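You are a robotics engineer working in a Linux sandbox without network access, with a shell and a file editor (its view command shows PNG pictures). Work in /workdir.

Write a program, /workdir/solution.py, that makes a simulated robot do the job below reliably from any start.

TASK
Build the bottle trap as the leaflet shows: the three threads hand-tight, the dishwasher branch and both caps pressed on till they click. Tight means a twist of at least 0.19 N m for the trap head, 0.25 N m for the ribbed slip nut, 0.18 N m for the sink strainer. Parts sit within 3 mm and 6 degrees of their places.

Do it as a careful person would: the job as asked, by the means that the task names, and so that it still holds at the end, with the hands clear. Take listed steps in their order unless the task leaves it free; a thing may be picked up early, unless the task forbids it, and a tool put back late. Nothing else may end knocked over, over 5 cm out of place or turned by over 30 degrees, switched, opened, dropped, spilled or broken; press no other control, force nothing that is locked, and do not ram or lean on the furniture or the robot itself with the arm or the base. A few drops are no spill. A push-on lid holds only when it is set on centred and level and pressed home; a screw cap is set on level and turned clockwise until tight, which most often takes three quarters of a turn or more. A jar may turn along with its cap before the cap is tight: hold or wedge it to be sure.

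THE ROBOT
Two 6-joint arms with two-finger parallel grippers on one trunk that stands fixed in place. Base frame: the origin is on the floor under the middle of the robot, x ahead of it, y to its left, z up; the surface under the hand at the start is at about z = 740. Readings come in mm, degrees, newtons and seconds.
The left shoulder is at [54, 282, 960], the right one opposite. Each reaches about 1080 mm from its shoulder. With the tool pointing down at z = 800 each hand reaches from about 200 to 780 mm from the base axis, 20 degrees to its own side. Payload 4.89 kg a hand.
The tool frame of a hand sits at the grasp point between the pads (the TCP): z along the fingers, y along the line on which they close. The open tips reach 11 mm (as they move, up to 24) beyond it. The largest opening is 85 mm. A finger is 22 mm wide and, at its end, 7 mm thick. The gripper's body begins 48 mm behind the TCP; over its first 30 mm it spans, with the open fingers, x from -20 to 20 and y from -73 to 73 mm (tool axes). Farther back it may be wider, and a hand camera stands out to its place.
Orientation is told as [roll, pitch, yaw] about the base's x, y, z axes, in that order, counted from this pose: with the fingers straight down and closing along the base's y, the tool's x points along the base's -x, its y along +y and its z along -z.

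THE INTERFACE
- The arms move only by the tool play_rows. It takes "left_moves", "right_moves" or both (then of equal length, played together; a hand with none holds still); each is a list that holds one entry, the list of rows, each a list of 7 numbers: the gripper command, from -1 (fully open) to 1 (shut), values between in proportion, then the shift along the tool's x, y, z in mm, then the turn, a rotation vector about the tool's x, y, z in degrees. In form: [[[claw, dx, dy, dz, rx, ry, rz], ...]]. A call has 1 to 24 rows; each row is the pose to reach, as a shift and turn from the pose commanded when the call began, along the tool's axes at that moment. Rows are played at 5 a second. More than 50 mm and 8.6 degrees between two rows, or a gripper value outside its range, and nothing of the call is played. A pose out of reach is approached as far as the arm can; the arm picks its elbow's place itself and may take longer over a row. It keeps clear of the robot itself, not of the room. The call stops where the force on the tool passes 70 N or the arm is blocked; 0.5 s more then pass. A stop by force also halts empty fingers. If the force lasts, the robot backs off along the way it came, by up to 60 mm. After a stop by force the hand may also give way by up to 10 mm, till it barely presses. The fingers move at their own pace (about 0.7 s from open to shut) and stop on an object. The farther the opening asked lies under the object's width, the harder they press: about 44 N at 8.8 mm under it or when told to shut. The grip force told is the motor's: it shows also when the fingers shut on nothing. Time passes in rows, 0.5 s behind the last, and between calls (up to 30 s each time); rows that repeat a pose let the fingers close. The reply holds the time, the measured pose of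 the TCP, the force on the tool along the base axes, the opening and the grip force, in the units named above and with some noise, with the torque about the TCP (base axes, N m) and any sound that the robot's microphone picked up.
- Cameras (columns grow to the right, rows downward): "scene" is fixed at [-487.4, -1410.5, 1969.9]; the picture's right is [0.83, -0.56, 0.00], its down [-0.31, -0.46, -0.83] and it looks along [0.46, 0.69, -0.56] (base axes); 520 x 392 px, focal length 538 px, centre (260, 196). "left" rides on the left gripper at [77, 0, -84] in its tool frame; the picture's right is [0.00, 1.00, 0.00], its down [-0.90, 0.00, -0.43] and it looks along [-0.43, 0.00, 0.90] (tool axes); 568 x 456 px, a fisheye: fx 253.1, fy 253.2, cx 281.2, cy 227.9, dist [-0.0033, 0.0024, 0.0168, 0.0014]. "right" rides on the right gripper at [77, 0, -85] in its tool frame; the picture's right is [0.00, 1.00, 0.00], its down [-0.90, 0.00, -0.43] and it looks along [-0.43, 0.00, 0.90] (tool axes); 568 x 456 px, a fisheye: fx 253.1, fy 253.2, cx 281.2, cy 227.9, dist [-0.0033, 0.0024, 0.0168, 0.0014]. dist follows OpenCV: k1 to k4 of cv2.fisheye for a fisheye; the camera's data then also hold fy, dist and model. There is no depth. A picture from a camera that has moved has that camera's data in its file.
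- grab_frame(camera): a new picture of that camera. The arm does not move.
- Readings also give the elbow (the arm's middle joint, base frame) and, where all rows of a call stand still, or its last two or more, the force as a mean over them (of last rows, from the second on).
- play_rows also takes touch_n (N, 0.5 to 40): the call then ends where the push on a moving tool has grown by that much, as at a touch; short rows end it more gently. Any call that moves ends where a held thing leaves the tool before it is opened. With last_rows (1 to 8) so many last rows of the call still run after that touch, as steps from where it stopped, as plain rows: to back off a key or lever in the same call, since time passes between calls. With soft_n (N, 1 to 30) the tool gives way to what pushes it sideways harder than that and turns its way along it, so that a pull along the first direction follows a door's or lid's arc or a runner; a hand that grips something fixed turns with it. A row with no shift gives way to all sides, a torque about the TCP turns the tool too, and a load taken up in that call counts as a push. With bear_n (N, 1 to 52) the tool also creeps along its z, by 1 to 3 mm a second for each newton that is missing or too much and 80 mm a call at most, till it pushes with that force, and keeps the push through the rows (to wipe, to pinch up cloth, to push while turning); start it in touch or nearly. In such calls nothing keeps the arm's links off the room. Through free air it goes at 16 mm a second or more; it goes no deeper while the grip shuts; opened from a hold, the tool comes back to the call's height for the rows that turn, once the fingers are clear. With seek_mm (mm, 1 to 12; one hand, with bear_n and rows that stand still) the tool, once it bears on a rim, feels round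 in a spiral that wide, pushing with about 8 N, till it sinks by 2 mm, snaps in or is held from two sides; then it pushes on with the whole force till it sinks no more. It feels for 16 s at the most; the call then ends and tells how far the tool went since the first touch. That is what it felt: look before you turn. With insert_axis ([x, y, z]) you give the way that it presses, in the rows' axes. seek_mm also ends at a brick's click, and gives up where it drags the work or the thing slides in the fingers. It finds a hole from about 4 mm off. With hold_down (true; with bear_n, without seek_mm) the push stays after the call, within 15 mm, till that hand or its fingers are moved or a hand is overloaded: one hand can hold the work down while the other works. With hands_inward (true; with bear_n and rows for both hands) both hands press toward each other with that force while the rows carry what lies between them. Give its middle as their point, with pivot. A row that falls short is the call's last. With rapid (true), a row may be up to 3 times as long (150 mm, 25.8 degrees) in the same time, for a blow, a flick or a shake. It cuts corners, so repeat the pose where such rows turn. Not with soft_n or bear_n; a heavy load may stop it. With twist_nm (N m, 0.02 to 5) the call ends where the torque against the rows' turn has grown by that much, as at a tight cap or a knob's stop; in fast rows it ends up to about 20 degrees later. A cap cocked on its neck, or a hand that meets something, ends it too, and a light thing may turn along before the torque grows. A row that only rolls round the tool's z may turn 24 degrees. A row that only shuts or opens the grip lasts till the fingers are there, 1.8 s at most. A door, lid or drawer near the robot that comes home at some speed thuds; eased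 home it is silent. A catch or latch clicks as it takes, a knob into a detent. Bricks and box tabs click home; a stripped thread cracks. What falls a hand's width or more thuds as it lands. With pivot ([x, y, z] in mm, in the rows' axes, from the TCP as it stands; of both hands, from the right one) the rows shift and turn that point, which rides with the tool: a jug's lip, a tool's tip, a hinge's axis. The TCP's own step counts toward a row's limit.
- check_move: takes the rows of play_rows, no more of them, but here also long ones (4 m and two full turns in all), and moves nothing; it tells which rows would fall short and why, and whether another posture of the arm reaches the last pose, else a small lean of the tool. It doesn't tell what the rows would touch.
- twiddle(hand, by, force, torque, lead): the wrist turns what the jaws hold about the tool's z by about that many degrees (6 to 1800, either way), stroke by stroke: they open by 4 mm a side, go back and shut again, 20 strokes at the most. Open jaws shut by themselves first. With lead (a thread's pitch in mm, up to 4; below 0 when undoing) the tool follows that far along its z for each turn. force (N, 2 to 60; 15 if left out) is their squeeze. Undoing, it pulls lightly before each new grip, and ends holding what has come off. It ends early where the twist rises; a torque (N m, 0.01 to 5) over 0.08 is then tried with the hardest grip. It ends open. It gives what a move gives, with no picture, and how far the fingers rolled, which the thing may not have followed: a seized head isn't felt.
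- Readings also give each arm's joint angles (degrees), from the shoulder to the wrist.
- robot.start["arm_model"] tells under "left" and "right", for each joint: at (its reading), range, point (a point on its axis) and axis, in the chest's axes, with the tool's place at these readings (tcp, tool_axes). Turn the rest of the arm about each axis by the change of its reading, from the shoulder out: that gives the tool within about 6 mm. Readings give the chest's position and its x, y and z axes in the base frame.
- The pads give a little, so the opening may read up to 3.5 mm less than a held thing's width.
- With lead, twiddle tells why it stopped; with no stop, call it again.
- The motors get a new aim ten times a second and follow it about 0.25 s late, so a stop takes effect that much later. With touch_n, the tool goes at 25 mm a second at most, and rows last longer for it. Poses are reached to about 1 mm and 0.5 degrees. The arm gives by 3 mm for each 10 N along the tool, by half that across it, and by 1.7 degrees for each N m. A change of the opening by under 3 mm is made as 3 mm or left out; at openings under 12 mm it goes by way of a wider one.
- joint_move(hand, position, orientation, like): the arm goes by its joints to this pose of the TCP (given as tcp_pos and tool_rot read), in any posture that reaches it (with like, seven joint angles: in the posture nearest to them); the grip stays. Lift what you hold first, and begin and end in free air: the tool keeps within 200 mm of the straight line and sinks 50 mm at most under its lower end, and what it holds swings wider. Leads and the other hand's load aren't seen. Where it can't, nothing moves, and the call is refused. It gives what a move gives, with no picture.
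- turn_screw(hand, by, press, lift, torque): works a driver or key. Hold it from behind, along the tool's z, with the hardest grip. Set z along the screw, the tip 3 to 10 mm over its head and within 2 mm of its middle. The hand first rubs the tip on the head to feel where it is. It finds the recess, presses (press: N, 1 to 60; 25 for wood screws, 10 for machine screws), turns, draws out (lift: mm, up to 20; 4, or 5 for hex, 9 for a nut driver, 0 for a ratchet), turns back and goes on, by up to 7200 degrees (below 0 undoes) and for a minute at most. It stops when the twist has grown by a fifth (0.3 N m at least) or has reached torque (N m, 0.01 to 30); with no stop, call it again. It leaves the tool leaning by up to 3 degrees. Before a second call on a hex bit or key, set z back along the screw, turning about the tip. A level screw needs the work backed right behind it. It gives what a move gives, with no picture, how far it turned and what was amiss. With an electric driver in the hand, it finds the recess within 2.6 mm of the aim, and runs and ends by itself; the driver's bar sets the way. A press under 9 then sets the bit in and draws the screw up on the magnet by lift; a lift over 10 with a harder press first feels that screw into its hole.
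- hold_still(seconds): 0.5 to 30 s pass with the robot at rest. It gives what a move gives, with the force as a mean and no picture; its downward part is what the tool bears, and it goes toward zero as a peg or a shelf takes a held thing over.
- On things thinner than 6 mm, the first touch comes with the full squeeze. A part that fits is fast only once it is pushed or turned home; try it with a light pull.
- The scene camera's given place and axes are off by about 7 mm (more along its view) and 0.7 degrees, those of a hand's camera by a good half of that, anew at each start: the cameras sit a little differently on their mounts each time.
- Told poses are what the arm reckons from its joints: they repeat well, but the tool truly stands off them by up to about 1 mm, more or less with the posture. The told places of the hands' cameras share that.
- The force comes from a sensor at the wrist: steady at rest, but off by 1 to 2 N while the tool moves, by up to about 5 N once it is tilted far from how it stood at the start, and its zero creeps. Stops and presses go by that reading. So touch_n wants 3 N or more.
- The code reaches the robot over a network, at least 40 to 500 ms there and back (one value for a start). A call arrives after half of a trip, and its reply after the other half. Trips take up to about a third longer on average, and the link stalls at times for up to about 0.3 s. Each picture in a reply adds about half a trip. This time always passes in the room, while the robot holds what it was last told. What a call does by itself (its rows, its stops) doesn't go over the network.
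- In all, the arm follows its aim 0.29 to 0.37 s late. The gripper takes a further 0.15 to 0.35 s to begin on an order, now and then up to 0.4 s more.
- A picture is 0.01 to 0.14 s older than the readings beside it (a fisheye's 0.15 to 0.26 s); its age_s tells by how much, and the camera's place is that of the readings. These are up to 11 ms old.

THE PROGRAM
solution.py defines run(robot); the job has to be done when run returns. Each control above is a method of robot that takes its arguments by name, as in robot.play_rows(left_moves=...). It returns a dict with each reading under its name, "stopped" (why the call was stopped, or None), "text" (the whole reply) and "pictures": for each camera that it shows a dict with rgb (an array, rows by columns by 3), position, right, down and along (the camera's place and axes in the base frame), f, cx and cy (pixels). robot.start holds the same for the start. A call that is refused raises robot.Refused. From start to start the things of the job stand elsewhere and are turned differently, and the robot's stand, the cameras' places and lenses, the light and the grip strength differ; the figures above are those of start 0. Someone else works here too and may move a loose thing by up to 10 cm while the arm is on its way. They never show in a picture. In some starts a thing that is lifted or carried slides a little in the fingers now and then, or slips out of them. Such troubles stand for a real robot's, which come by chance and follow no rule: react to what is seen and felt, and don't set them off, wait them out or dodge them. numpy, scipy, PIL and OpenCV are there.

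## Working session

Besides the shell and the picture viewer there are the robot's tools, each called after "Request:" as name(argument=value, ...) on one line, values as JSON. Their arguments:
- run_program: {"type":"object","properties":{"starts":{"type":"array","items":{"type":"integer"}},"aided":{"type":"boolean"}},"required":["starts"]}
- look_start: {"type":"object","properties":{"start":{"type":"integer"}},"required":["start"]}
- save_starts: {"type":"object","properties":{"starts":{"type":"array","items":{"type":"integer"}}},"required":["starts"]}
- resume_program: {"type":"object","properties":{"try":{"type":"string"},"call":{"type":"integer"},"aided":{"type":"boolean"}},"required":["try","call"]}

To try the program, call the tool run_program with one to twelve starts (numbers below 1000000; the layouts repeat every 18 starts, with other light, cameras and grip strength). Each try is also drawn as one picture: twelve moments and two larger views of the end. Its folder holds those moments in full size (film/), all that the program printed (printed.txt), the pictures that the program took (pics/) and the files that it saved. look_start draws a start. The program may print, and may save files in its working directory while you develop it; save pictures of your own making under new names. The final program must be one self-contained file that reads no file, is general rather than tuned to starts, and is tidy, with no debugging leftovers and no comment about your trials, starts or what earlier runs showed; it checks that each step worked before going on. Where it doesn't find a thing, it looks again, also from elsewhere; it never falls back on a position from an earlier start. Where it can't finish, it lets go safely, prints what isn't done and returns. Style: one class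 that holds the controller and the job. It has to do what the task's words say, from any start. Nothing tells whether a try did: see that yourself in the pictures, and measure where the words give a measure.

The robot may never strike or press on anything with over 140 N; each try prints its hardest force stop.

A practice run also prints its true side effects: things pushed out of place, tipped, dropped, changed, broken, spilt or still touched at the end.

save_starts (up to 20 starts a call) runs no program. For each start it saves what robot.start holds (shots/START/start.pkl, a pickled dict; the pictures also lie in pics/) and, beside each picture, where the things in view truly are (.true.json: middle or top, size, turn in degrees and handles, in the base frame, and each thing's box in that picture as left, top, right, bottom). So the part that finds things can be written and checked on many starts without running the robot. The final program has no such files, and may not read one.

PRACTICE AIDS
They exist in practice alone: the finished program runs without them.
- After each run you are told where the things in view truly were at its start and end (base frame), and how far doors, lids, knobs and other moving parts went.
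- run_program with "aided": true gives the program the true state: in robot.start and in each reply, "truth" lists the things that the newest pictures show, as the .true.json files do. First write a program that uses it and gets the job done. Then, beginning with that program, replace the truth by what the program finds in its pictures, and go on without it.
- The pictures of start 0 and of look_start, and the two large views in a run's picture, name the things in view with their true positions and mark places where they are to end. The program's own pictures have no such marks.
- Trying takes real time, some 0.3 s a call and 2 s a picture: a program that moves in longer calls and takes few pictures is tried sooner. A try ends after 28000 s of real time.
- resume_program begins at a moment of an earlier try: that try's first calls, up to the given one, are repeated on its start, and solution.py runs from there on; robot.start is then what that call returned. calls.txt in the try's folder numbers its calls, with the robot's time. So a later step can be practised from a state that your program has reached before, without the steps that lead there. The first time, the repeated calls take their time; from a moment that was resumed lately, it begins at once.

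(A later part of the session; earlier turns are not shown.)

```bash
cd /workdir; wc -l dev/src/*.py; cat dev/src/7_grasp.py
```

```text
  188 dev/src/1_model.py
   84 dev/src/2_parts.py
  138 dev/src/3_motion.py
  187 dev/src/4_vision.py
    4 dev/src/5_find.py
   87 dev/src/5_room.py
  163 dev/src/6_find.py
  195 dev/src/7_grasp.py
  170 dev/src/8_mount.py
  127 dev/src/9_job.py
 1343 total
    # ---------------------------------------------------------------- taking and putting down

    def serves(self, hand, part, place):
        """Whether a hand can look at a part at this place, take it and lift it clear."""
        return self.reachable(hand, (at_height(place, 960 + 0.6 * part.rods[:, 5].max()), down(0)))

    def grasp_room(self, part, grasp, p, R):
        """The room round the open hand, on its way in to this grasp of a part at this pose."""
        q, Q = p + R @ grasp.p, R @ grasp.R
        points = hand_points(grasp.opening) @ Q.T + q
        if not self.reachable(part.hand, (q, Q), (q - 45 * Q[:, 2], Q)):
            return -1
        return min(self.clearance(points - back * Q[:, 2], part.name, floor=6) for back in (0, 22, 45))

    def top_grasp(self, part, room=3):
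        """The best grasp along the part's axis with so much room, as a tool pose in the part's frame; None if there is none."""
        tips, width, squeeze = part.grip
        on_peg = not part.rests and part.p[2] > BOARD + 4 and not part.on
        tips = tips if on_peg else max(tips, 1.5)
        present, grasps = bearing(-self.aim[part.hand][1][:, 0]), []
        for yaw in range(0, 360, 15):
            for spare in (14, 8):
                grasp = Record(p=(tips + tip(width)) * UP, R=down(yaw), width=width, squeeze=squeeze, opening=width + spare)
                grasp.room = min(self.grasp_room(part, grasp, part.p, part.R), 20)
                if grasp.room < room or distance(hand_points(grasp.opening) @ grasp.R.T + grasp.p, part.rods).min() < 2:
                    continue
                grasp.merit = min(grasp.room, 12) + 0.2 * grasp.room + 0.4 * spare
                if part.aim is None:
                    grasp.merit -= 0.01 * abs(wrap(bearing(part.R @ heading(yaw)) - present))
                else:       # with its side pipe away from the camera, the part does not hide its seat
                    grasp.merit += 4 * heading(yaw)[0] - 30 * (not self.mount_poses(part.fitter, part, self.load(part, grasp)))
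                grasps.append(grasp)
        return next((grasp for grasp in sorted(grasps, key=lambda g: -g.merit)
                     if self.route(part.hand, *self.approach(part, grasp))), None)

    def side_grasps(self, part):
        """Grasps across the part's axis with level jaws, the best for each slant of the tool to that axis."""
        heights = np.arange(0.5, part.rods[:, 5].max())
        main = part.rods[~part.rods[:, [0, 1, 3, 4]].any(1)]
        radius = np.where((heights[:, None] > main[:, 2]) & (heights[:, None] < main[:, 5]), main[:, 6], 0).max(1)
        level = np.cross(part.R[:, 2], UP)
        for across in (level, -level) if np.linalg.norm(level) > 0.1 else map(heading, range(0, 360, 45)):
            frame = turn(UP, bearing(across @ part.R) - 90)
            for slant in range(-150, 151, 10):
                R, found = frame @ down(0, slant), []
                for station in heights[-1] - np.array([0, 3, 7, 12, 18, 40]) if (part.R @ R)[2, 2] < -0.4 else ():
                    for depth in (2, 5, 9, 14):
                        x, _, z = ((heights - station)[:, None] * R[2]).T
                        under = radius * (abs(x) < 11) * (z < depth - 1) * (z > depth - 34)
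                        width, line = 2 * under.max(), (under > under.max() - 0.5).sum()
                        if width == 0 or line < 8:
                            continue
                        grasp = Record(p=station * UP + (depth - tip(width)) * R[:, 2], R=R, width=width, opening=width + 12,
                                       squeeze=min(part.grip[2] + 1, 10))
                        if min(distance(hand_points(gap) @ R.T + grasp.p - back * R[:, 2], part.rods).min() - spare for gap, back, spare
                               in ((width, 0, -0.6), (grasp.opening, 0, 3), (grasp.opening, 20, 3))) > 0:
                            grasp.room = self.grasp_room(part, grasp, part.p, part.R)
                            grasp.merit = min(grasp.room, 12) + 0.4 * min(line, 20) + 0.3 * depth - 0.1 * abs(abs(slant) - 50)
                            found += [grasp] * bool(grasp.room > 6)
                yield from sorted(found, key=lambda g: -g.merit)[:2]

    @staticmethod
    def load(part, grasp):
        """A part as it will sit in the hand: its pose in the tool frame, and where it came from."""
        return Record(part=part, grasp=grasp, p=-grasp.R.T @ grasp.p, R=grasp.R.T, origin=Record(p=part.p, R=part.R))

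    @staticmethod
    def approach(part, grasp, back=45):
        return part.p + part.R @ (grasp.p - back * grasp.R[:, 2]), part.R @ grasp.R

    def free_spots(self, part, near):
        """Places on the board, clear of the trap, with room to spare and near this point: the best few."""
        spots = [self.stand.p + self.stand.R @ [x, y, 0] for x in range(-165, 70, 15) for y in range(-315, 316, 15)
                 if np.hypot(x, y) > 150 and not (abs(x) < 90 and -190 < y < 0)]
        spots = [spot for spot in spots if all(self.serves(hand, part, spot) for hand in {part.hand, part.fitter})]
        rods = np.vstack([*self.things(part.name), placed(np.array(PEGS, float), self.stand.p, self.stand.R)])
        room = np.minimum(distance(np.array(spots) + 10 * UP, rods), self.stand.p[0] + 105 - np.array(spots)[:, 0])
        best = []
        for i in np.argsort(0.08 * apart(np.array(spots), near) - np.minimum(room, 95)):
            if len(best) < 5 and all(apart(spots[i], other) > 50 for other in best):
                best.append(spots[i])
        return best

    def resting_place(self, load, start, lean=0):
        """Where and how turned to put down a load that is carried from start, with its axis leaning so; None if nowhere.
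        A part that is laid on its side is best taken again if its top points to the robot."""
        part, places = load.part, []
        grasp, outside = Record(p=-load.R.T @ load.p, R=load.R.T, opening=load.grasp.opening), skin(part.rods)
        jaws = grasp.R[:, 1]
        for rank, spot in enumerate(self.free_spots(part, load.origin.p)):
            for yaw in range(0, 360, 30):
                R = turn(UP, yaw) @ turn(jaws, lean * np.sign(np.cross(grasp.R[:, 2], jaws) @ UP + 1e-9))
                points = outside @ R.T
                p = spot - at_height(R @ middle(part.rods[:1]), points[:, 2].min())
                room = min(self.grasp_room(part, grasp, p, R), 14)
                around = room > 6 and self.clearance((points + p)[points[:, 2] + p[2] > BOARD + 6], part.name, floor=99)
                if around > 12:
                    merit = room - 2 * rank + min(around, 40) / 4 - 5 * (lean > 45) * (1 + R[0, 2])
                    places.append(Record(p=p, R=R, merit=merit - 0.01 * np.linalg.norm(rotvec(start[1].T @ R @ grasp.R))))
            if len(places) > 5 and max(place.merit for place in places) > 20 - 2 * rank:
                break
        return next((place for place in sorted(places, key=lambda place: -place.merit)[:8]
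                     if self.route(part.hand, place.p + place.R @ grasp.p + 40 * UP, place.R @ grasp.R, start, load)), None)

    def take(self, part, grasp, views):
        """Looks once more from just above the part, then goes down by touch and grips it."""
        hand = part.hand
        self.gap[hand] = min(grasp.opening, 85)
        self.travel(hand, *self.approach(part, grasp))
        view, others, give = self.snap(hand), self.things(part.name), 1 if tilt(part.R) > 1 else 0.01
        check = self.fit(part, part.p, part.R, [view], [6, 6, 0.1, give, give, 3], others, shift=5)
        if check.support < 0.3 or apart(self.approach(check, grasp, 0)[0], self.approach(part, grasp, 0)[0]) > 3.5:
            raise RuntimeError("it is no longer where it was")
        self.review([view], part.p, part.name)
        if self.grasp_room(part, grasp, part.p, part.R) < 2:
            raise RuntimeError("something has come in the way")
        pose = self.fit(part, part.p, part.R, views + [view], [3, 3, 0.1, give, give, 2], others, shift=1)
        part.p, part.R = pose.p, pose.R
        self.go(hand, *self.approach(part, grasp, 25))
        if self.go(hand, *self.approach(part, grasp, 0), step=5, touch_n=5):
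            raise RuntimeError("the fingers met something on the way to it")
        self.close_on(part, grasp)
        self.held[hand], part.p = self.load(part, grasp), None

    def pick(self, part, grasp, views):
        self.take(part, grasp, views)
        self.shift(part.hand, 14 * UP, step=4)
        self.shift(part.hand, 30 * UP, step=15)

    def close_on(self, part, grasp):
        """Shuts the jaws on a part; on a rubber ring just so far that it stays round."""
        hand = part.hand
        gap = self.grip(hand, grasp.width - grasp.squeeze)
        if part.way == "soft":
            for wider in (0.33, 0.67):
                if self.now[hand + "_finger_force"] > 2.5:
                    self.grip(hand, grasp.width + 5)
                    self.grip(hand, grasp.width - grasp.squeeze + wider)
        elif abs(gap - grasp.width) > 3.5 or self.now[hand + "_finger_force"] < 5:
            raise RuntimeError("the jaws did not get hold of it")

    def let_go(self, hand, back=45):
        """Opens the jaws a little and draws the hand back along its axis."""
        held, (p, R) = self.held[hand], self.pose(hand)
        if held:
            held.part.p, held.part.R, self.held[hand] = p + R @ held.p, R @ held.R, None
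        self.aim[hand] = p, self.aim[hand][1]
        self.grip(hand, held.grasp.opening if held else self.now[hand + "_finger_gap"] + 10)
        self.shift(hand, -10 * R[:, 2], step=5)
        self.shift(hand, (10 - back) * R[:, 2], step=20)

    def put_down(self, hand, place):
        """Lowers what the hand holds to a resting place till it touches, and lets go."""
        held = self.held[hand]
        R = place.R @ held.R.T
        p = place.p - R @ held.p
        self.travel(hand, p + 40 * UP, R)
        self.go(hand, p + 8 * UP, step=15, touch_n=5) or self.go(hand, p - 6 * UP, step=1.5, touch_n=3)
        self.let_go(hand)

    def stand_up(self, part, views):
        """Turns a part upright by taking it at a slant and putting it down at another. One that is upside down, or
        that can't be taken at such a slant where it lies, is first laid on its side on a free spot."""
        grasps, plans = sorted(self.side_grasps(part), key=lambda g: -g.merit), []
        for lean in (90,) if tilt(part.R) > 135 else (0, 10, tilt(part.R)):
            for grasp in grasps:
                if len(plans) < 3 and abs(angle(grasp.R[:, 2], -UP) - lean) < min(55 + 0.6 * part.rods[:, 5].max(), 92):
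                    p, R = self.approach(part, grasp, 0)
                    place = self.resting_place(self.load(part, grasp), (p + 44 * UP, R), lean)
                    if place and self.route(part.hand, *self.approach(part, grasp)):
                        plans.append((grasp, place))
            if plans:
                grasp, place = max(plans, key=lambda plan: plan[0].merit + plan[1].merit)
                self.pick(part, grasp, views)
                return self.put_down(part.hand, place)
        raise RuntimeError("there is no room to take it")

    def fetch(self, part):
        """Gets a part into the hand that is to fit it, held along its axis; by way of the other hand if need be."""
        for _ in range(6):
            views = self.locate(part)
            grasp = tilt(part.R) < 40 and self.top_grasp(part)
            if not grasp:
                self.stand_up(part, views)
                continue
            self.pick(part, grasp, views)
            if part.hand == part.fitter:
                return
            self.set_aside(part.hand)
        raise RuntimeError("it does not stay upright")

    def set_aside(self, hand):
        """Puts what the hand holds upright on a free spot of the board, or else back where it was."""
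        self.put_down(hand, self.resting_place(self.held[hand], self.aim[hand]) or self.held[hand].origin)
```

```bash
cd /workdir; cat dev/src/9_job.py dev/src/8_mount.py
```

```text
    # ---------------------------------------------------------------- the job

    def tint(self, part, pose, views, others):
        """How far the visible sides and rims of a part at this pose have its colour, from -1 to 1."""
        rods = placed(part.rods, pose.p, pose.R)
        walls = rods.copy()
        walls[:, 6] = (rods[:, 6] + np.where(rods[:, 7] > 0, rods[:, 7], 0.4 * rods[:, 6])) / 2
        points, shades = np.vstack([skin(rods), rims(walls).reshape(-1, 3)]), []
        for view in views:
            facing = hidden(points - unit(self.eye(view) - points) * 2.5, self.eye(view), rods)
            seen = points[self.visible(view, points, np.vstack([rods, *others])) & facing]
            shades += list(self.sample(view, self.likeness(part, view), seen[None])[0]) if len(seen) else []
        return np.mean(shades) if shades else -1

    def inspect(self, part):
        """Looks for the part on the trap. Returns the pictures and whether it is home."""
        seat, R = self.seat(part)
        views = self.look_at(part.hand, seat + part.rods[:, 5].max() * UP, elevation=50, near=165)
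        others, poses = self.things(part.name), []
        for rise in [0] if part.aim is not None and part.fast else np.arange(0, part.heights[0] - part.heights[2] + 9, 4):
            for yaw in [0] if part.aim is None else range(-9, 10, 3) if part.fast else range(0, 360, 8):
                pose = self.fit(part, seat + rise * UP, turn(UP, yaw) @ R, views, [3, 3, 2, 3, 3, 6], others, shift=3)
                pose.tint = self.tint(part, pose, views, others)
                pose.quality = pose.support + 0.5 * min(pose.tint, 0.3) + 0.15 * (rise == 0)
                poses.append(pose)
        best = max(poses, key=lambda pose: pose.quality)
        if not part.threaded and (best.support < 0.3 or best.tint < -0.2):
            part.on, part.fast, part.p = False, False, None
            raise RuntimeError("it is not on the trap")
        part.p, part.R = best.p, best.R
        home = apart(best.p, seat) < 2.8 and abs(best.p[2] - seat[2]) < 2.8 and tilt(best.R) < 5
        if home:
            level = self.fit(part, at_height(best.p, seat[2]), swing(best.R[:, 2], UP) @ best.R, views,
                             [3, 3, 0.1, 0.01, 0.01, 3], others, shift=1)
            part.p, part.R = level.p, level.R
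        return views, part.fast if part.way in ("screw", "press") else home

    def recover(self, part):
        """After a mishap: the hands come away from the work, and a part still held is put down safely."""
        for hand in SIDES:
            self.aim[hand], held = self.pose(hand), self.held[hand]
            gripping = self.now[hand + "_finger_gap"] > self.gap[hand] + 1.5 or part.way == "soft"
            if held and gripping and not part.threaded:
                self.shift(hand, max(0, part.heights[0] + 15 - self.base_height(hand)) * part.on * UP + UP, step=10)
                part.on = False
                self.set_aside(hand)
            elif hand == part.hand or tilt(-self.aim[hand][1]) > 10:
                self.let_go(hand, back=45 if hand == part.hand else 120)
                if held and not part.threaded:
                    part.on = apart(part.p, self.seat(part)[0]) < 60
                    part.p, part.R = (None, None) if part.on else (held.origin.p, held.origin.R)

    def install(self, part):
        """One step of the leaflet, tried again from wherever the part is found till it is seen to be done."""
        for _ in range(6):
            try:
                if not part.on:
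                    self.fetch(part)
                    self.put_on(part)
                views, part.done = self.inspect(part)
                if part.done:
                    return
                print(f"The {part.name} is not home yet.")
                self.take_again(part, views)
            except RuntimeError as trouble:
                print(f"The {part.name}: {trouble}.")
                self.recover(part)
        raise RuntimeError(f"the {part.name} would not go on")

    def take_again(self, part, views):
        """Takes a part that sits on the trap but is not home, and finishes it or puts it on anew."""
        grasp = self.top_grasp(part)
        if not grasp:
            raise RuntimeError("there is no room to take it")
        self.take(part, grasp, views)
        if part.threaded:
            return self.screw(part)
        self.shift(part.hand, (part.heights[0] + 18 - self.base_height(part.hand)) * UP, step=5)
        self.put_on(part)

    def make_room(self):
        """Moves loose parts away from where the growing trap would be in the way of taking them."""
        order = list(self.parts.values())
        for i, part in enumerate(order):
            if part.p is None or part.done or not part.rests or apart(part.p, self.stand.p) > 190:
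                continue
            self.planned = [placed(earlier.rods, *self.seat(earlier)) for earlier in order[:i] if not earlier.done]
            swept = skin(placed(part.rods, part.p, part.R))
            in_the_way = ((apart(swept, self.stand.p) < 105) & (swept[:, 2] > BOARD + 70)).any()
            blocked = tilt(part.R) < 40 and not self.top_grasp(part, room=8)
            self.planned = []
            for _ in range(3 if in_the_way or blocked else 0):
                try:
                    self.fetch(part)
                    self.set_aside(part.hand)
                    break
                except RuntimeError as trouble:
                    print(f"The {part.name}: {trouble}.")
                    self.recover(part)

    def build(self):
        try:
            self.survey()
            for part in self.parts.values():
                grasp = Record(p=(part.grip[0] + tip(part.grip[1])) * UP, R=down(0))
                able = self.mount_poses(part.hand, part, self.load(part, grasp))
                part.fitter = part.hand if able else OTHER[part.hand]
            for part in self.parts.values():
                if part.name == "trap head":
                    self.make_room()
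                self.install(part)
        except (RuntimeError, self.robot.Refused) as trouble:
            print(f"Stopped: {trouble}.")
        for hand in SIDES:
            try:
                if self.held[hand]:
                    self.set_aside(hand)
                if self.stand.p is not None:
                    self.park(hand)
            except (RuntimeError, self.robot.Refused) as trouble:
                print(f"The {hand} hand stays where it is: {trouble}.")
        left = [name for name, part in self.parts.items() if not part.done]
        print("Not done: " + ", ".join(left) + "." if left else "The bottle trap is built.")


def run(robot):
    TrapBuilder(robot).build()
    # ---------------------------------------------------------------- putting a part on

    def host(self, part):
        return self.parts.get(part.host[0], self.stand)

    def seat(self, part):
        """A part's pose when it is home: over its host as that was measured, or as it will stand."""
        host = self.host(part)
        p, R = (host.p, host.R) if host is self.stand or host.done else self.seat(host)
        p = p + R @ [part.host[1], 0, BOARD + part.heights[0] - p[2]]
        return at_height(p, BOARD + part.heights[2]), self.stand.R @ turn(UP, part.aim or 0)

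    def mount_poses(self, hand, part, load):
        """Tool poses, beside and above the seat, from which to put on a part that is held so: the best first."""
        seat, upright = self.seat(part)
        options = []
        for yaw in range(0, 360, 15) if part.aim is None else [part.lead]:
            R = turn(UP, yaw) @ upright @ load.R.T
            home, points = seat - R @ load.p, hand_points(part.grip[1] + 10) @ R.T
            above = home + (part.heights[0] - part.heights[2] + 16) * UP
            beside = above - 40 * unit(at_height(R[:, 0], 0))
            if self.reachable(hand, (home, R), (above + 4 * UP, R), (beside + 10 * UP, R)):
                room = self.clearance((points + home)[points[:, 2] > points[:, 2].min() + 15], part.name)
                roll = self.joints(hand, home, R)[5] * -SIDES[hand]
                options.append((min(room, 10) - abs(roll + 100 * (part.way == "screw")) / 60, beside, R))
        return [option[1:] for option in sorted(options, key=lambda option: -option[0])]

    def hover(self, part):
        hand = part.hand
        for p, R in self.mount_poses(hand, part, self.held[hand]):
            while self.clearance(self.body(hand) @ R.T + p) < 9:
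                p = p + 3 * UP
            if self.route(hand, p, R):
                return self.travel(hand, p, R)
        raise RuntimeError("its seat is out of reach")

    def line_up(self, part):
        """Measures the held part and its seat in one picture, which cancels the camera's own error. Returns the seat."""
        held, host, view = self.held[part.hand], self.host(part), self.snap(part.hand)
        p, R, give = view.tcp + view.R @ held.p, view.R @ held.R, 2 if part.rods[0, 5] > 100 else 0.01
        pose = self.fit(part, p, R, [view], [5, 1.5, 0.05, give, give, 2], shift=7, axes=view.R)
        askew = self.fit(part, p, R, [view], [5, 1.5, 0.5, 1, 8, 2], shift=7, axes=view.R)
        if askew.support > pose.support + 0.05 and angle(askew.R[:, 2], R[:, 2]) > 3:
            pose = askew
        if pose.support < 0.3 or self.tint(part, pose, [view], ()) < -0.2:
            raise RuntimeError("it does not show in the hand as it was taken")
        held.p, held.R = (pose.p - view.tcp) @ view.R, view.R.T @ pose.R
        if angle(held.R[:, 2], -UP) > 3 or apart(held.p + held.R[:, 2] * part.grip[0], 0 * UP) > 2.2:
            raise RuntimeError("it has slid in the fingers")
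        others = self.things(host.name)[host is self.stand:] + [placed(part.rods, pose.p, pose.R)]
        pose = self.fit(host, host.p, host.R, [view], [3, 3, 0.05, 0.01, 0.01, 1], others, shift=5)
        if pose.support < 0.3:
            raise RuntimeError("its seat is not to be seen")
        host.p, host.R = pose.p, pose.R
        seat = self.seat(part)[0]
        socket = Record(rods=host.rods[apart(host.rods[:, :3], part.host[1] * AHEAD) < 1][-2:])
        pose = self.fit(socket, host.p, host.R, [view], [2, 2, 0.05, 0.01, 0.01, 0.01], others, shift=4)
        return seat + (pose.p - host.p) * (pose.support > 0.4)

    def base_height(self, hand):
        """Of the held part's lower end over the board."""
        p, R = self.pose(hand)
        return (p + R @ self.held[hand].p)[2] - BOARD

    def lower(self, part, seat):
        """Lowers the part on to its seat by touch. Where it catches on a rim, it lifts it and tries a little aside."""
        hand, held = part.hand, self.held[part.hand]
        entry, bears, home = part.heights
        R = turn(UP, part.lead) @ self.seat(part)[1] @ held.R.T if part.aim is not None else \
            swing(self.aim[hand][1] @ held.R[:, 2], UP) @ self.aim[hand][1]
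        last = home + 1.3 + max(0, tip(part.grip[1]) - held.p[2]) if part.way == "soft" else bears - 4
        heights = np.r_[np.arange(entry + 4, entry - 5, -2), np.arange(entry - 8, bears + 6, -5), np.arange(bears + 5, last, -2)]
        heights = np.r_[np.unique(heights[heights > last])[::-1], last, last]
        origin = at_height(seat, BOARD) - R @ held.p
        self.go(hand, origin + max(entry + 16, self.base_height(hand)) * UP, R, step=15)
        part.on = True
        for nudge in [np.zeros(3)] + [1.2 * heading(w) for w in (0, 180, 90, 270)] + [2 * heading(w) for w in (45, 225, 135, 315)]:
            self.go(hand, origin + nudge + (entry + 7) * UP, R, step=5)
            self.sounds = ""
            touched = self.follow(hand, [(origin + nudge + z * UP, R) for z in heights], touch_n=3.5)
            if not touched or self.base_height(hand) < bears + 3.5:
                return
            self.go(hand, at_height(self.aim[hand][0], origin[2] + entry + 7), step=10)
        raise RuntimeError("it does not go on to its seat")

    def push_home(self, hand, limit):
        """Pushes down step by step till something clicks or the force reaches the limit."""
        for _ in range(14):
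            if "snap" in self.sounds or self.force(hand)[2] > limit:
                break
            self.shift(hand, -2 * UP)
        self.shift(hand, 0.3 * max(0, self.force(hand)[2]) * UP)
        return "snap" in self.sounds

    def tamp(self, part, gap, yaw, limit):
        """Presses on the top of a part with the fingertips, this far apart."""
        hand, top = part.hand, self.seat(part)[0] + (part.rods[:3, 5].max() + tip(gap)) * UP
        self.gap[hand] = gap
        self.go(hand, top + 25 * UP, down(yaw))
        self.go(hand, top + 8 * UP)
        self.go(hand, top - 4 * UP, step=1.5, touch_n=4)
        clicked = self.push_home(hand, limit)
        self.go(hand, top + 25 * UP, step=10)
        return clicked

    def brace(self, hand):
        """Holds the branch against turning, from the side."""
        branch, (point, yaw, lean, opening, gap) = self.parts["dishwasher branch"], BRACES[hand]
        R = down(bearing(branch.R[:, 0]) + yaw, lean)
        p = branch.p + branch.R @ point - 10 * R[:, 2]
        self.gap[hand] = opening
        self.travel(hand, p - 120 * R[:, 2] + 30 * UP, R)
        self.go(hand, p - 50 * R[:, 2], step=20)
        if self.go(hand, p, step=5, touch_n=5):
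            raise RuntimeError("the holding hand met something")
        self.grip(hand, gap)

    def screw(self, part):
        """Turns the part clockwise, stroke by stroke, till it seats, then slowly to the twist that makes it tight."""
        hand, helper = part.hand, part.name == "sink strainer" and OTHER[part.hand]
        start, width, turned = self.pose(hand)[0], part.grip[1], 0
        travel = self.base_height(hand) - part.heights[2]

        def regrip(roll):
            R = self.aim[hand][1]
            pose = start - min(turned / 180, travel) * UP, swing(R[:, 2], -UP) @ R
            self.grip(hand, width + 12)
            self.go(hand, *pose)
            self.roll(hand, roll - self.wrist_roll(hand), 24)
            self.go(hand, pose[0])
            self.grip(hand, width - 10)

        def stroke(degrees, rate, push, twist):
            before = self.wrist_roll(hand)
            self.stay(hand, bear_n=push)
            stopped = self.roll(hand, min(degrees, ROLL_LIMIT - before), rate, bear_n=push, twist_nm=twist)
            return self.wrist_roll(hand) - before, bool(stopped and "torque" in stopped)

        if helper:
            self.brace(helper)
        part.threaded = True
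        while not part.fast and turned < 1500:
            if self.wrist_roll(hand) > ROLL_LIMIT - 30:
                regrip(-ROLL_LIMIT)
            more, stiff = stroke(990 - turned, 8, 8, 0.15) if turned < 960 else stroke(90, 3, 10, 0.1)
            turned += max(more, 5)
            if stiff:
                regrip(min(self.wrist_roll(hand) - 1, 90))
                more, part.fast = stroke(36, 1, 13, part.twist)
                turned += max(more, 5)
        self.let_go(hand)
        if helper:
            self.let_go(helper, back=120)
            self.park(helper)

    def put_on(self, part):
        hand = part.hand
        self.hover(part)
        self.lower(part, self.line_up(part))
        if part.way == "screw":
            return self.screw(part)
        part.fast = part.way != "press" or self.push_home(hand, 30)
        self.let_go(hand, back=max(30, part.heights[0] - part.heights[2] - part.grip[0] + 20))
        yaw = bearing(-self.aim[hand][1][:, 0])
        if not part.fast:
            part.fast = self.tamp(part, 34 if part.aim is not None else 0, yaw, 45)
        if part.name == "strainer gasket":
            for way in (0, 70):
                self.tamp(part, 36, bearing(self.host(part).R[:, 0]) - way, 0)
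```

```bash
cd /workdir; cat dev/src/2_parts.py dev/src/3_motion.py; cat dev/build.sh; cat dev/src/5_find.py
```

```text
# Colours as ranges of log brightness, red over green and blue over both, all relative to the wooden board.
COLOURS = {
    "pale": [(-9, 9), (-0.27, 0.12), (0.055, 0.6)],
    "grey": [(-9, 0.15), (-0.27, 0.12), (0.06, 0.6)],
    "dark": [(-9, 0), (-0.27, 0.17), (0.06, 0.7)],
    "black": [(-9, -0.65), (-0.2, 0.3), (-0.2, 9)],
    "green": [(-9, 9), (-9, -0.22), (-9, 0.4)],
    "yellow": [(-9, 9), (-9, 0.25), (-9, -0.35)],
    "red": [(-9, 9), (0.35, 9), (-0.55, 9)],
    "blue": [(-9, 9), (-9, 9), (0.45, 9)],
}

# The fixture, from the foot of the stand: its bowl, the edges of its plate, the pegs for the rings, the leaflet.
BOWL = [post(32, 12, 32), post(25, 32, 78, 21.5)]
PLATE = [(-55, -70, 12), (55, -70, 12), (55, 70, 12), (-55, 70, 12)]
PEGS = [post(17, 0, 12, x=x, y=y) for x, y in ((-140, 250), (-150, -140), (-50, -300))] + \
       [post(13, 0, 31, x=x, y=y) for x, y in ((-50, -210), (50, -300))]
LEAFLET = [(105, -213, 0), (105, 213, 0), (302, 213, 267), (302, -213, 267)]
OFF_TABLE = [(-215, -900, -12), (-215, 900, -12), (-700, 900, -12), (-700, -900, -12)]

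# The parts in the leaflet's order.
#   rests    (tilt, roll) in which it may lie, besides upright;  mouth: its open end, if the other is closed
#   grip     height of the fingertips on it when it is taken from above, its width there, and the squeeze under that
#   host     the part that shows where its seat is, and the seat's distance from the host's axis
#   heights  of its lower end over the board: where it first can touch the trap, where it bears, where it is home
#   way      how it is put on;  aim: the direction of its side pipe, from the stand's;  lead: how much farther
#            anticlockwise that is set, since tightening turns it on;  twist: the torque to tighten it with, in N m
LYING = [(90, 0)]
PARTS = {
    "catch cup": dict(
        hand="left", colour="green", rods=[post(20.8, 0, 66, 17.6)], rests=LYING, mouth="up",
        grip=(58, 41.6, 3.5), host=("stand", 0), heights=(78, 22, 22), way="set"),
    "bowl seal": dict(
        hand="left", colour="black", rods=[post(24.9, 0, 6.2, 21.4)], rests=[],
        grip=(-5, 49.8, 0.47), host=("stand", 0), heights=(88, 78, 78), way="soft"),
    "trap head": dict(
        hand="left", colour="pale", rests=[(96, 83), (96, -83), (113, 87), (113, -87)],
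        rods=[post(29, 0, 24, 25.4), post(25.4, 24, 58), post(20.4, 58, 74, 16.4), pipe(14, 20, 92, 41, 11),
              post(11.7, 50, 70, 8.3, x=64)],
        grip=(60, 40.8, 10), host=("stand", 0), heights=(88, 74, 68), way="screw", aim=-90, twist=0.36),
    "vent float": dict(
        hand="left", colour="yellow", rods=[post(7.4, 1.3, 22.7), post(6.2, 0, 24)], rests=LYING,
        grip=(17, 14.8, 8), host=("trap head", 64), heights=(138, 123, 123), way="set"),
    "vent cap": dict(
        hand="left", colour="grey", rods=[post(15.4, 0, 24.5, 12.6), post(14, 24.5, 26)], rests=LYING, mouth="down",
        grip=(13, 30.8, 10), host=("trap head", 64), heights=(147, 129.7, 128), way="press"),
    "dip tube": dict(
        hand="right", colour="pale", rods=[post(16, 0, 165, 13)], rests=LYING,
        grip=(145, 32, 8), host=("trap head", 0), heights=(142, 25, 25), way="set"),
    "slip washer": dict(
        hand="right", colour="red", rods=[post(20.2, 0, 8, 16.3)], rests=[],
        grip=(-1, 40.4, 4), host=("dip tube", 0), heights=(190, 142, 142), way="set"),
    "ribbed slip nut": dict(
        hand="right", colour="pale", rods=[post(24.3, 0, 22, 16.3)], rests=LYING,
        grip=(4, 48.6, 10), host=("dip tube", 0), heights=(190, 139, 133), way="screw", twist=0.34),
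    "dishwasher branch": dict(
        hand="right", colour="pale", rests=[(86, 100), (86, -100)],
        rods=[post(20, 0, 40.5), post(23.9, 40.5, 44.3), post(16.5, 44.3, 47.3, 14), pipe(8.5, 18, 56, 30),
              post(8.5, 30, 54, 5.8, x=56)],
        grip=(39.5, 47.8, 10), host=("dip tube", 0), heights=(190, 173.2, 172), way="press", aim=90, lead=2.5),
    "spigot cap": dict(
        hand="right", colour="dark", rods=[post(12.4, 0, 19, 9.3), post(11.5, 19, 20)], rests=LYING, mouth="down",
        grip=(9, 24.8, 10), host=("dishwasher branch", 56), heights=(226, 212, 210), way="press"),
    "strainer gasket": dict(
        hand="right", colour="blue", rods=[post(23.9, 0, 7, 17.6)], rests=[],
        grip=(-3, 47.8, 0.47), host=("dishwasher branch", 0), heights=(219, 216, 216), way="soft"),
    "sink strainer": dict(
        hand="right", colour="pale", rests=[(77, 0), (180, 0)],
        rods=[post(13.5, 0, 16), post(24, 16, 19, 10.5), post(24, 19, 38, 22.8), post(28.9, 38, 40, 22.8)],
        grip=(31, 57.8, 10), host=("dishwasher branch", 0), heights=(223, 213, 207), way="screw", twist=0.27),
    "strainer insert": dict(
        hand="right", colour="pale", rods=[post(20.4, 0, 13.5, 19), post(3, 2, 27), post(8, 27, 36.5)], rests=[(115, 0)],
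        grip=(27.5, 16, 8), host=("sink strainer", 0), heights=(247, 226, 226), way="set"),
}

# How each hand holds the branch against turning while the other screws the strainer in: the point between its pads,
# its heading from the branch's side pipe and its lean, and its opening on the way in and on the branch.
BRACES = {"left": ((56, 0, 32), 180, 62, 50, 23), "right": ((0, 0, 17), -20, 75, 60, 36)}

# The most distinct things are looked for first, so that they are not taken for others.
SEARCH_ORDER = ["catch cup", "bowl seal", "vent float", "slip washer", "strainer gasket", "trap head", "dishwasher branch",
                "sink strainer", "ribbed slip nut", "dip tube", "strainer insert", "vent cap", "spigot cap"]


class TrapBuilder:
    """The controller of both arms and the job. A step that goes wrong raises RuntimeError and is tried again."""

    def __init__(self, robot):
        self.robot, self.now = robot, robot.start
        self.arms = {hand: self.arm_geometry(robot.start["arm_model"][hand]) for hand in SIDES}
        self.aim = {hand: self.pose(hand) for hand in SIDES}    # the poses commanded
        self.gap = dict.fromkeys(SIDES, 85.0)                   # the openings commanded
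        self.held = dict.fromkeys(SIDES)                        # the part in the hand and its pose in the tool frame
        self.mount = {hand: np.zeros(6) for hand in SIDES}      # corrections to the cameras' places and axes
        self.wood = {}                                          # the board's colour in each camera
        self.sounds = ""
        self.planned = []                                       # rods of parts that are yet to come on the trap
        self.parts = {name: Record(**{"aim": None, "lead": 0, "mouth": None, **spec, "rods": np.array(spec["rods"], float)},
                                   name=name, p=None, R=None, fitter=None, on=False, threaded=False, fast=False, done=False)
                      for name, spec in PARTS.items()}
        self.stand = Record(name="stand", colour="pale", rests=[], aim=None, p=None, R=np.eye(3),
                            rods=np.array(BOWL + [[*PLATE[i - 1], *PLATE[i], 0, 0] for i in range(4)], float))

    # ---------------------------------------------------------------- moving

    def arm_geometry(self, model):
        point, normal = np.array(model["point"]), np.array(model["axis"][1])
        upper, fore = (np.linalg.norm(np.cross(normal, point[b] - point[a])) for a, b in ((1, 3), (3, 4)))
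        return Record(base=point[0] + self.now["chest position"], offset=abs((point[5] - point[0]) @ normal),
                      upper=upper, fore=fore, wrist=abs((point[6] - point[5]) @ model["axis"][5]),
                      tool=abs((model["tcp"] - point[5]) @ model["axis"][6]), range=np.delete(model["range"], 2, 0))

    def pose(self, hand):
        R = Rotation.from_euler("xyz", self.now[hand + "_tool_rot"], degrees=True).as_matrix()
        return np.array(self.now[hand + "_tcp_pos"]), R @ down(0)

    def force(self, hand):
        return np.array(self.now[hand + "_ft_force"])

    def wrist_roll(self, hand):
        """The last joint's angle, growing with a clockwise turn of the tool."""
        return -SIDES[hand] * self.now[hand + "_joint angles"][6]

    def joints(self, hand, p, R):
        """The arm's joint angles at a pose, in the posture it works in; None if out of reach."""
        arm, side = self.arms[hand], SIDES[hand]
        wrist = p - arm.tool * R[:, 2] - arm.base
        if np.hypot(*wrist[:2]) < arm.offset + 100:
            return None
        pan = bearing(wrist) + side * np.degrees(np.arcsin(arm.offset / np.hypot(*wrist[:2])))
        out, normal = heading(pan), heading(pan + 90)
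        link = unit(np.cross(R[:, 2], normal))
        end = wrist - arm.wrist * link
        cosine = ((end @ out) ** 2 + end[2] ** 2 - arm.upper ** 2 - arm.fore ** 2) / (2 * arm.upper * arm.fore)
        if abs(cosine) > 0.99:
            return None
        elbow = np.arccos(cosine)
        shoulder = np.arctan2(end @ out, end[2]) - np.arctan2(arm.fore * np.sin(elbow), arm.upper + arm.fore * cosine)
        roll = np.arctan2(R[:, 0] @ np.cross(link, R[:, 2]), -R[:, 0] @ link)
        q = np.array([-side * pan, *np.degrees([shoulder, elbow, shoulder + elbow + np.arctan2(link[2], link @ out),
                                                np.arccos(-side * (R[:, 2] @ normal)), -side * roll])])
        return q if (q > arm.range[:, 0] + 1).all() and (q < arm.range[:, 1] - 1).all() and q[4] > 15 else None

    def reachable(self, hand, *poses):
        """Whether the arm gets to all these poses with its wrist at ease."""
        return all(q is not None and q[3] < 215 and 25 < q[4] < 155 and abs(q[5]) < ROLL_LIMIT
                   for q in (self.joints(hand, *pose) for pose in poses))

    def path(self, hand, start, goal, step=40):
        """Poses along the straight way, eased at both ends and rolling the way the wrist can; None if there is none."""
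        (p0, R0), (p, R) = start, goal
        lean = rotvec(swing(R0[:, 2], R[:, 2]))
        short = rotvec((turn(lean) @ R0).T @ R)[2]
        for roll in (short, short - 360 * np.sign(short)):
            n = int(np.ceil(1.3 * max(0.1, np.linalg.norm(p - p0) / step, np.linalg.norm([*lean, roll]) / 8.4)))
            share = np.arange(n + 1) / n
            poses = [(p0 + (p - p0) * u, turn(lean, u) @ R0 @ turn(UP, roll * u))
                     for u in share - 0.3 * np.sin(2 * np.pi * share) / (2 * np.pi)]
            q = [self.joints(hand, *pose) for pose in poses]
            if all(x is not None for x in q) and abs(np.diff(q, axis=0)).max() < 60:
                return poses[1:]
        return None

    def play(self, hand, poses, **options):
        """Plays up to 24 poses as one call. Returns why it stopped early, or None."""
        p0, R0 = self.aim[hand]
        claw = float(np.clip(1 - 2 * self.gap[hand] / 85, -1, 1))
        rows = [[claw, *(R0.T @ (p - p0)).tolist(), *rotvec(R0.T @ R).tolist()] for p, R in poses]
        self.now = self.robot.play_rows(**{hand + "_moves": [rows]}, **options)
        self.sounds += self.now["text"].partition("heard")[2]
        stopped, (p, R), (q, Q) = self.now["stopped"], poses[-1], self.pose(hand)
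        if stopped:
            self.aim = {each: self.pose(each) for each in SIDES}
            if "held thing" in stopped:
                raise RuntimeError("it slipped out of the fingers")
        elif "bear_n" in options:
            self.aim[hand] = p + R[:, 2] * ((q - 0.5 * self.force(hand) - p) @ R[:, 2]), R
        elif options or np.linalg.norm(self.force(hand)) > 3:
            self.aim[hand] = p, R
        else:
            trust = 1 if np.linalg.norm(q - p) > 1.5 else 0.25 * (np.linalg.norm(p - p0) > 3)
            self.aim[hand] = p + trust * (q - p), R @ turn(rotvec(R.T @ Q), trust)
        return stopped

    def follow(self, hand, poses, **options):
        for i in range(0, len(poses), 20):
            stopped = self.play(hand, poses[i:i + 20], **options)
            if stopped and not options:
                raise RuntimeError("the arm was stopped: " + stopped)
            if stopped:
                return stopped
        return None

    def go(self, hand, p, R=None, step=40, **options):
        """Moves in a straight line, in rows of at most step mm, and comes to rest."""
        poses = self.path(hand, self.aim[hand], (p, self.aim[hand][1] if R is None else R), step)
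        if poses is None:
            raise RuntimeError("a place is out of reach")
        return self.follow(hand, poses + poses[-1:], **options)

    def shift(self, hand, by, step=40, **options):
        return self.go(hand, self.aim[hand][0] + by, None, step, **options)

    def stay(self, hand, rows=2, **options):
        return self.play(hand, [self.aim[hand]] * rows, **options)

    def roll(self, hand, degrees, rate, **options):
        """Turns clockwise about the tool's axis, by at most rate degrees a row."""
        (p, R), n = self.aim[hand], int(np.ceil(abs(degrees) / rate))
        poses = [(p, R @ turn(UP, degrees * (i + 1) / n)) for i in range(n)]
        rows = min(24, int(175 / rate))
        for i in range(0, n, rows):
            stopped = self.play(hand, [(self.aim[hand][0], Q) for _, Q in poses[i:i + rows]], **options)
            if stopped:
                return stopped
        return None

    def grip(self, hand, gap):
        self.gap[hand] = min(gap, 85)
        self.stay(hand)
        return self.now[hand + "_finger_gap"]

cd /workdir/dev; cat src/[1-9]*.py > sol.py; python3 -m pyflakes sol.py 2>/dev/null; python3 -c "import ast;ast.parse(open('sol.py').read())"
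    def level(self, points):
        """The height of the board, or of the table beside it, under these points."""
        x, y, _ = ((points - self.stand.p) @ self.stand.R).T
        return np.where((abs(x - 55) < 255) & (abs(y) < 350), BOARD, TABLE)
```

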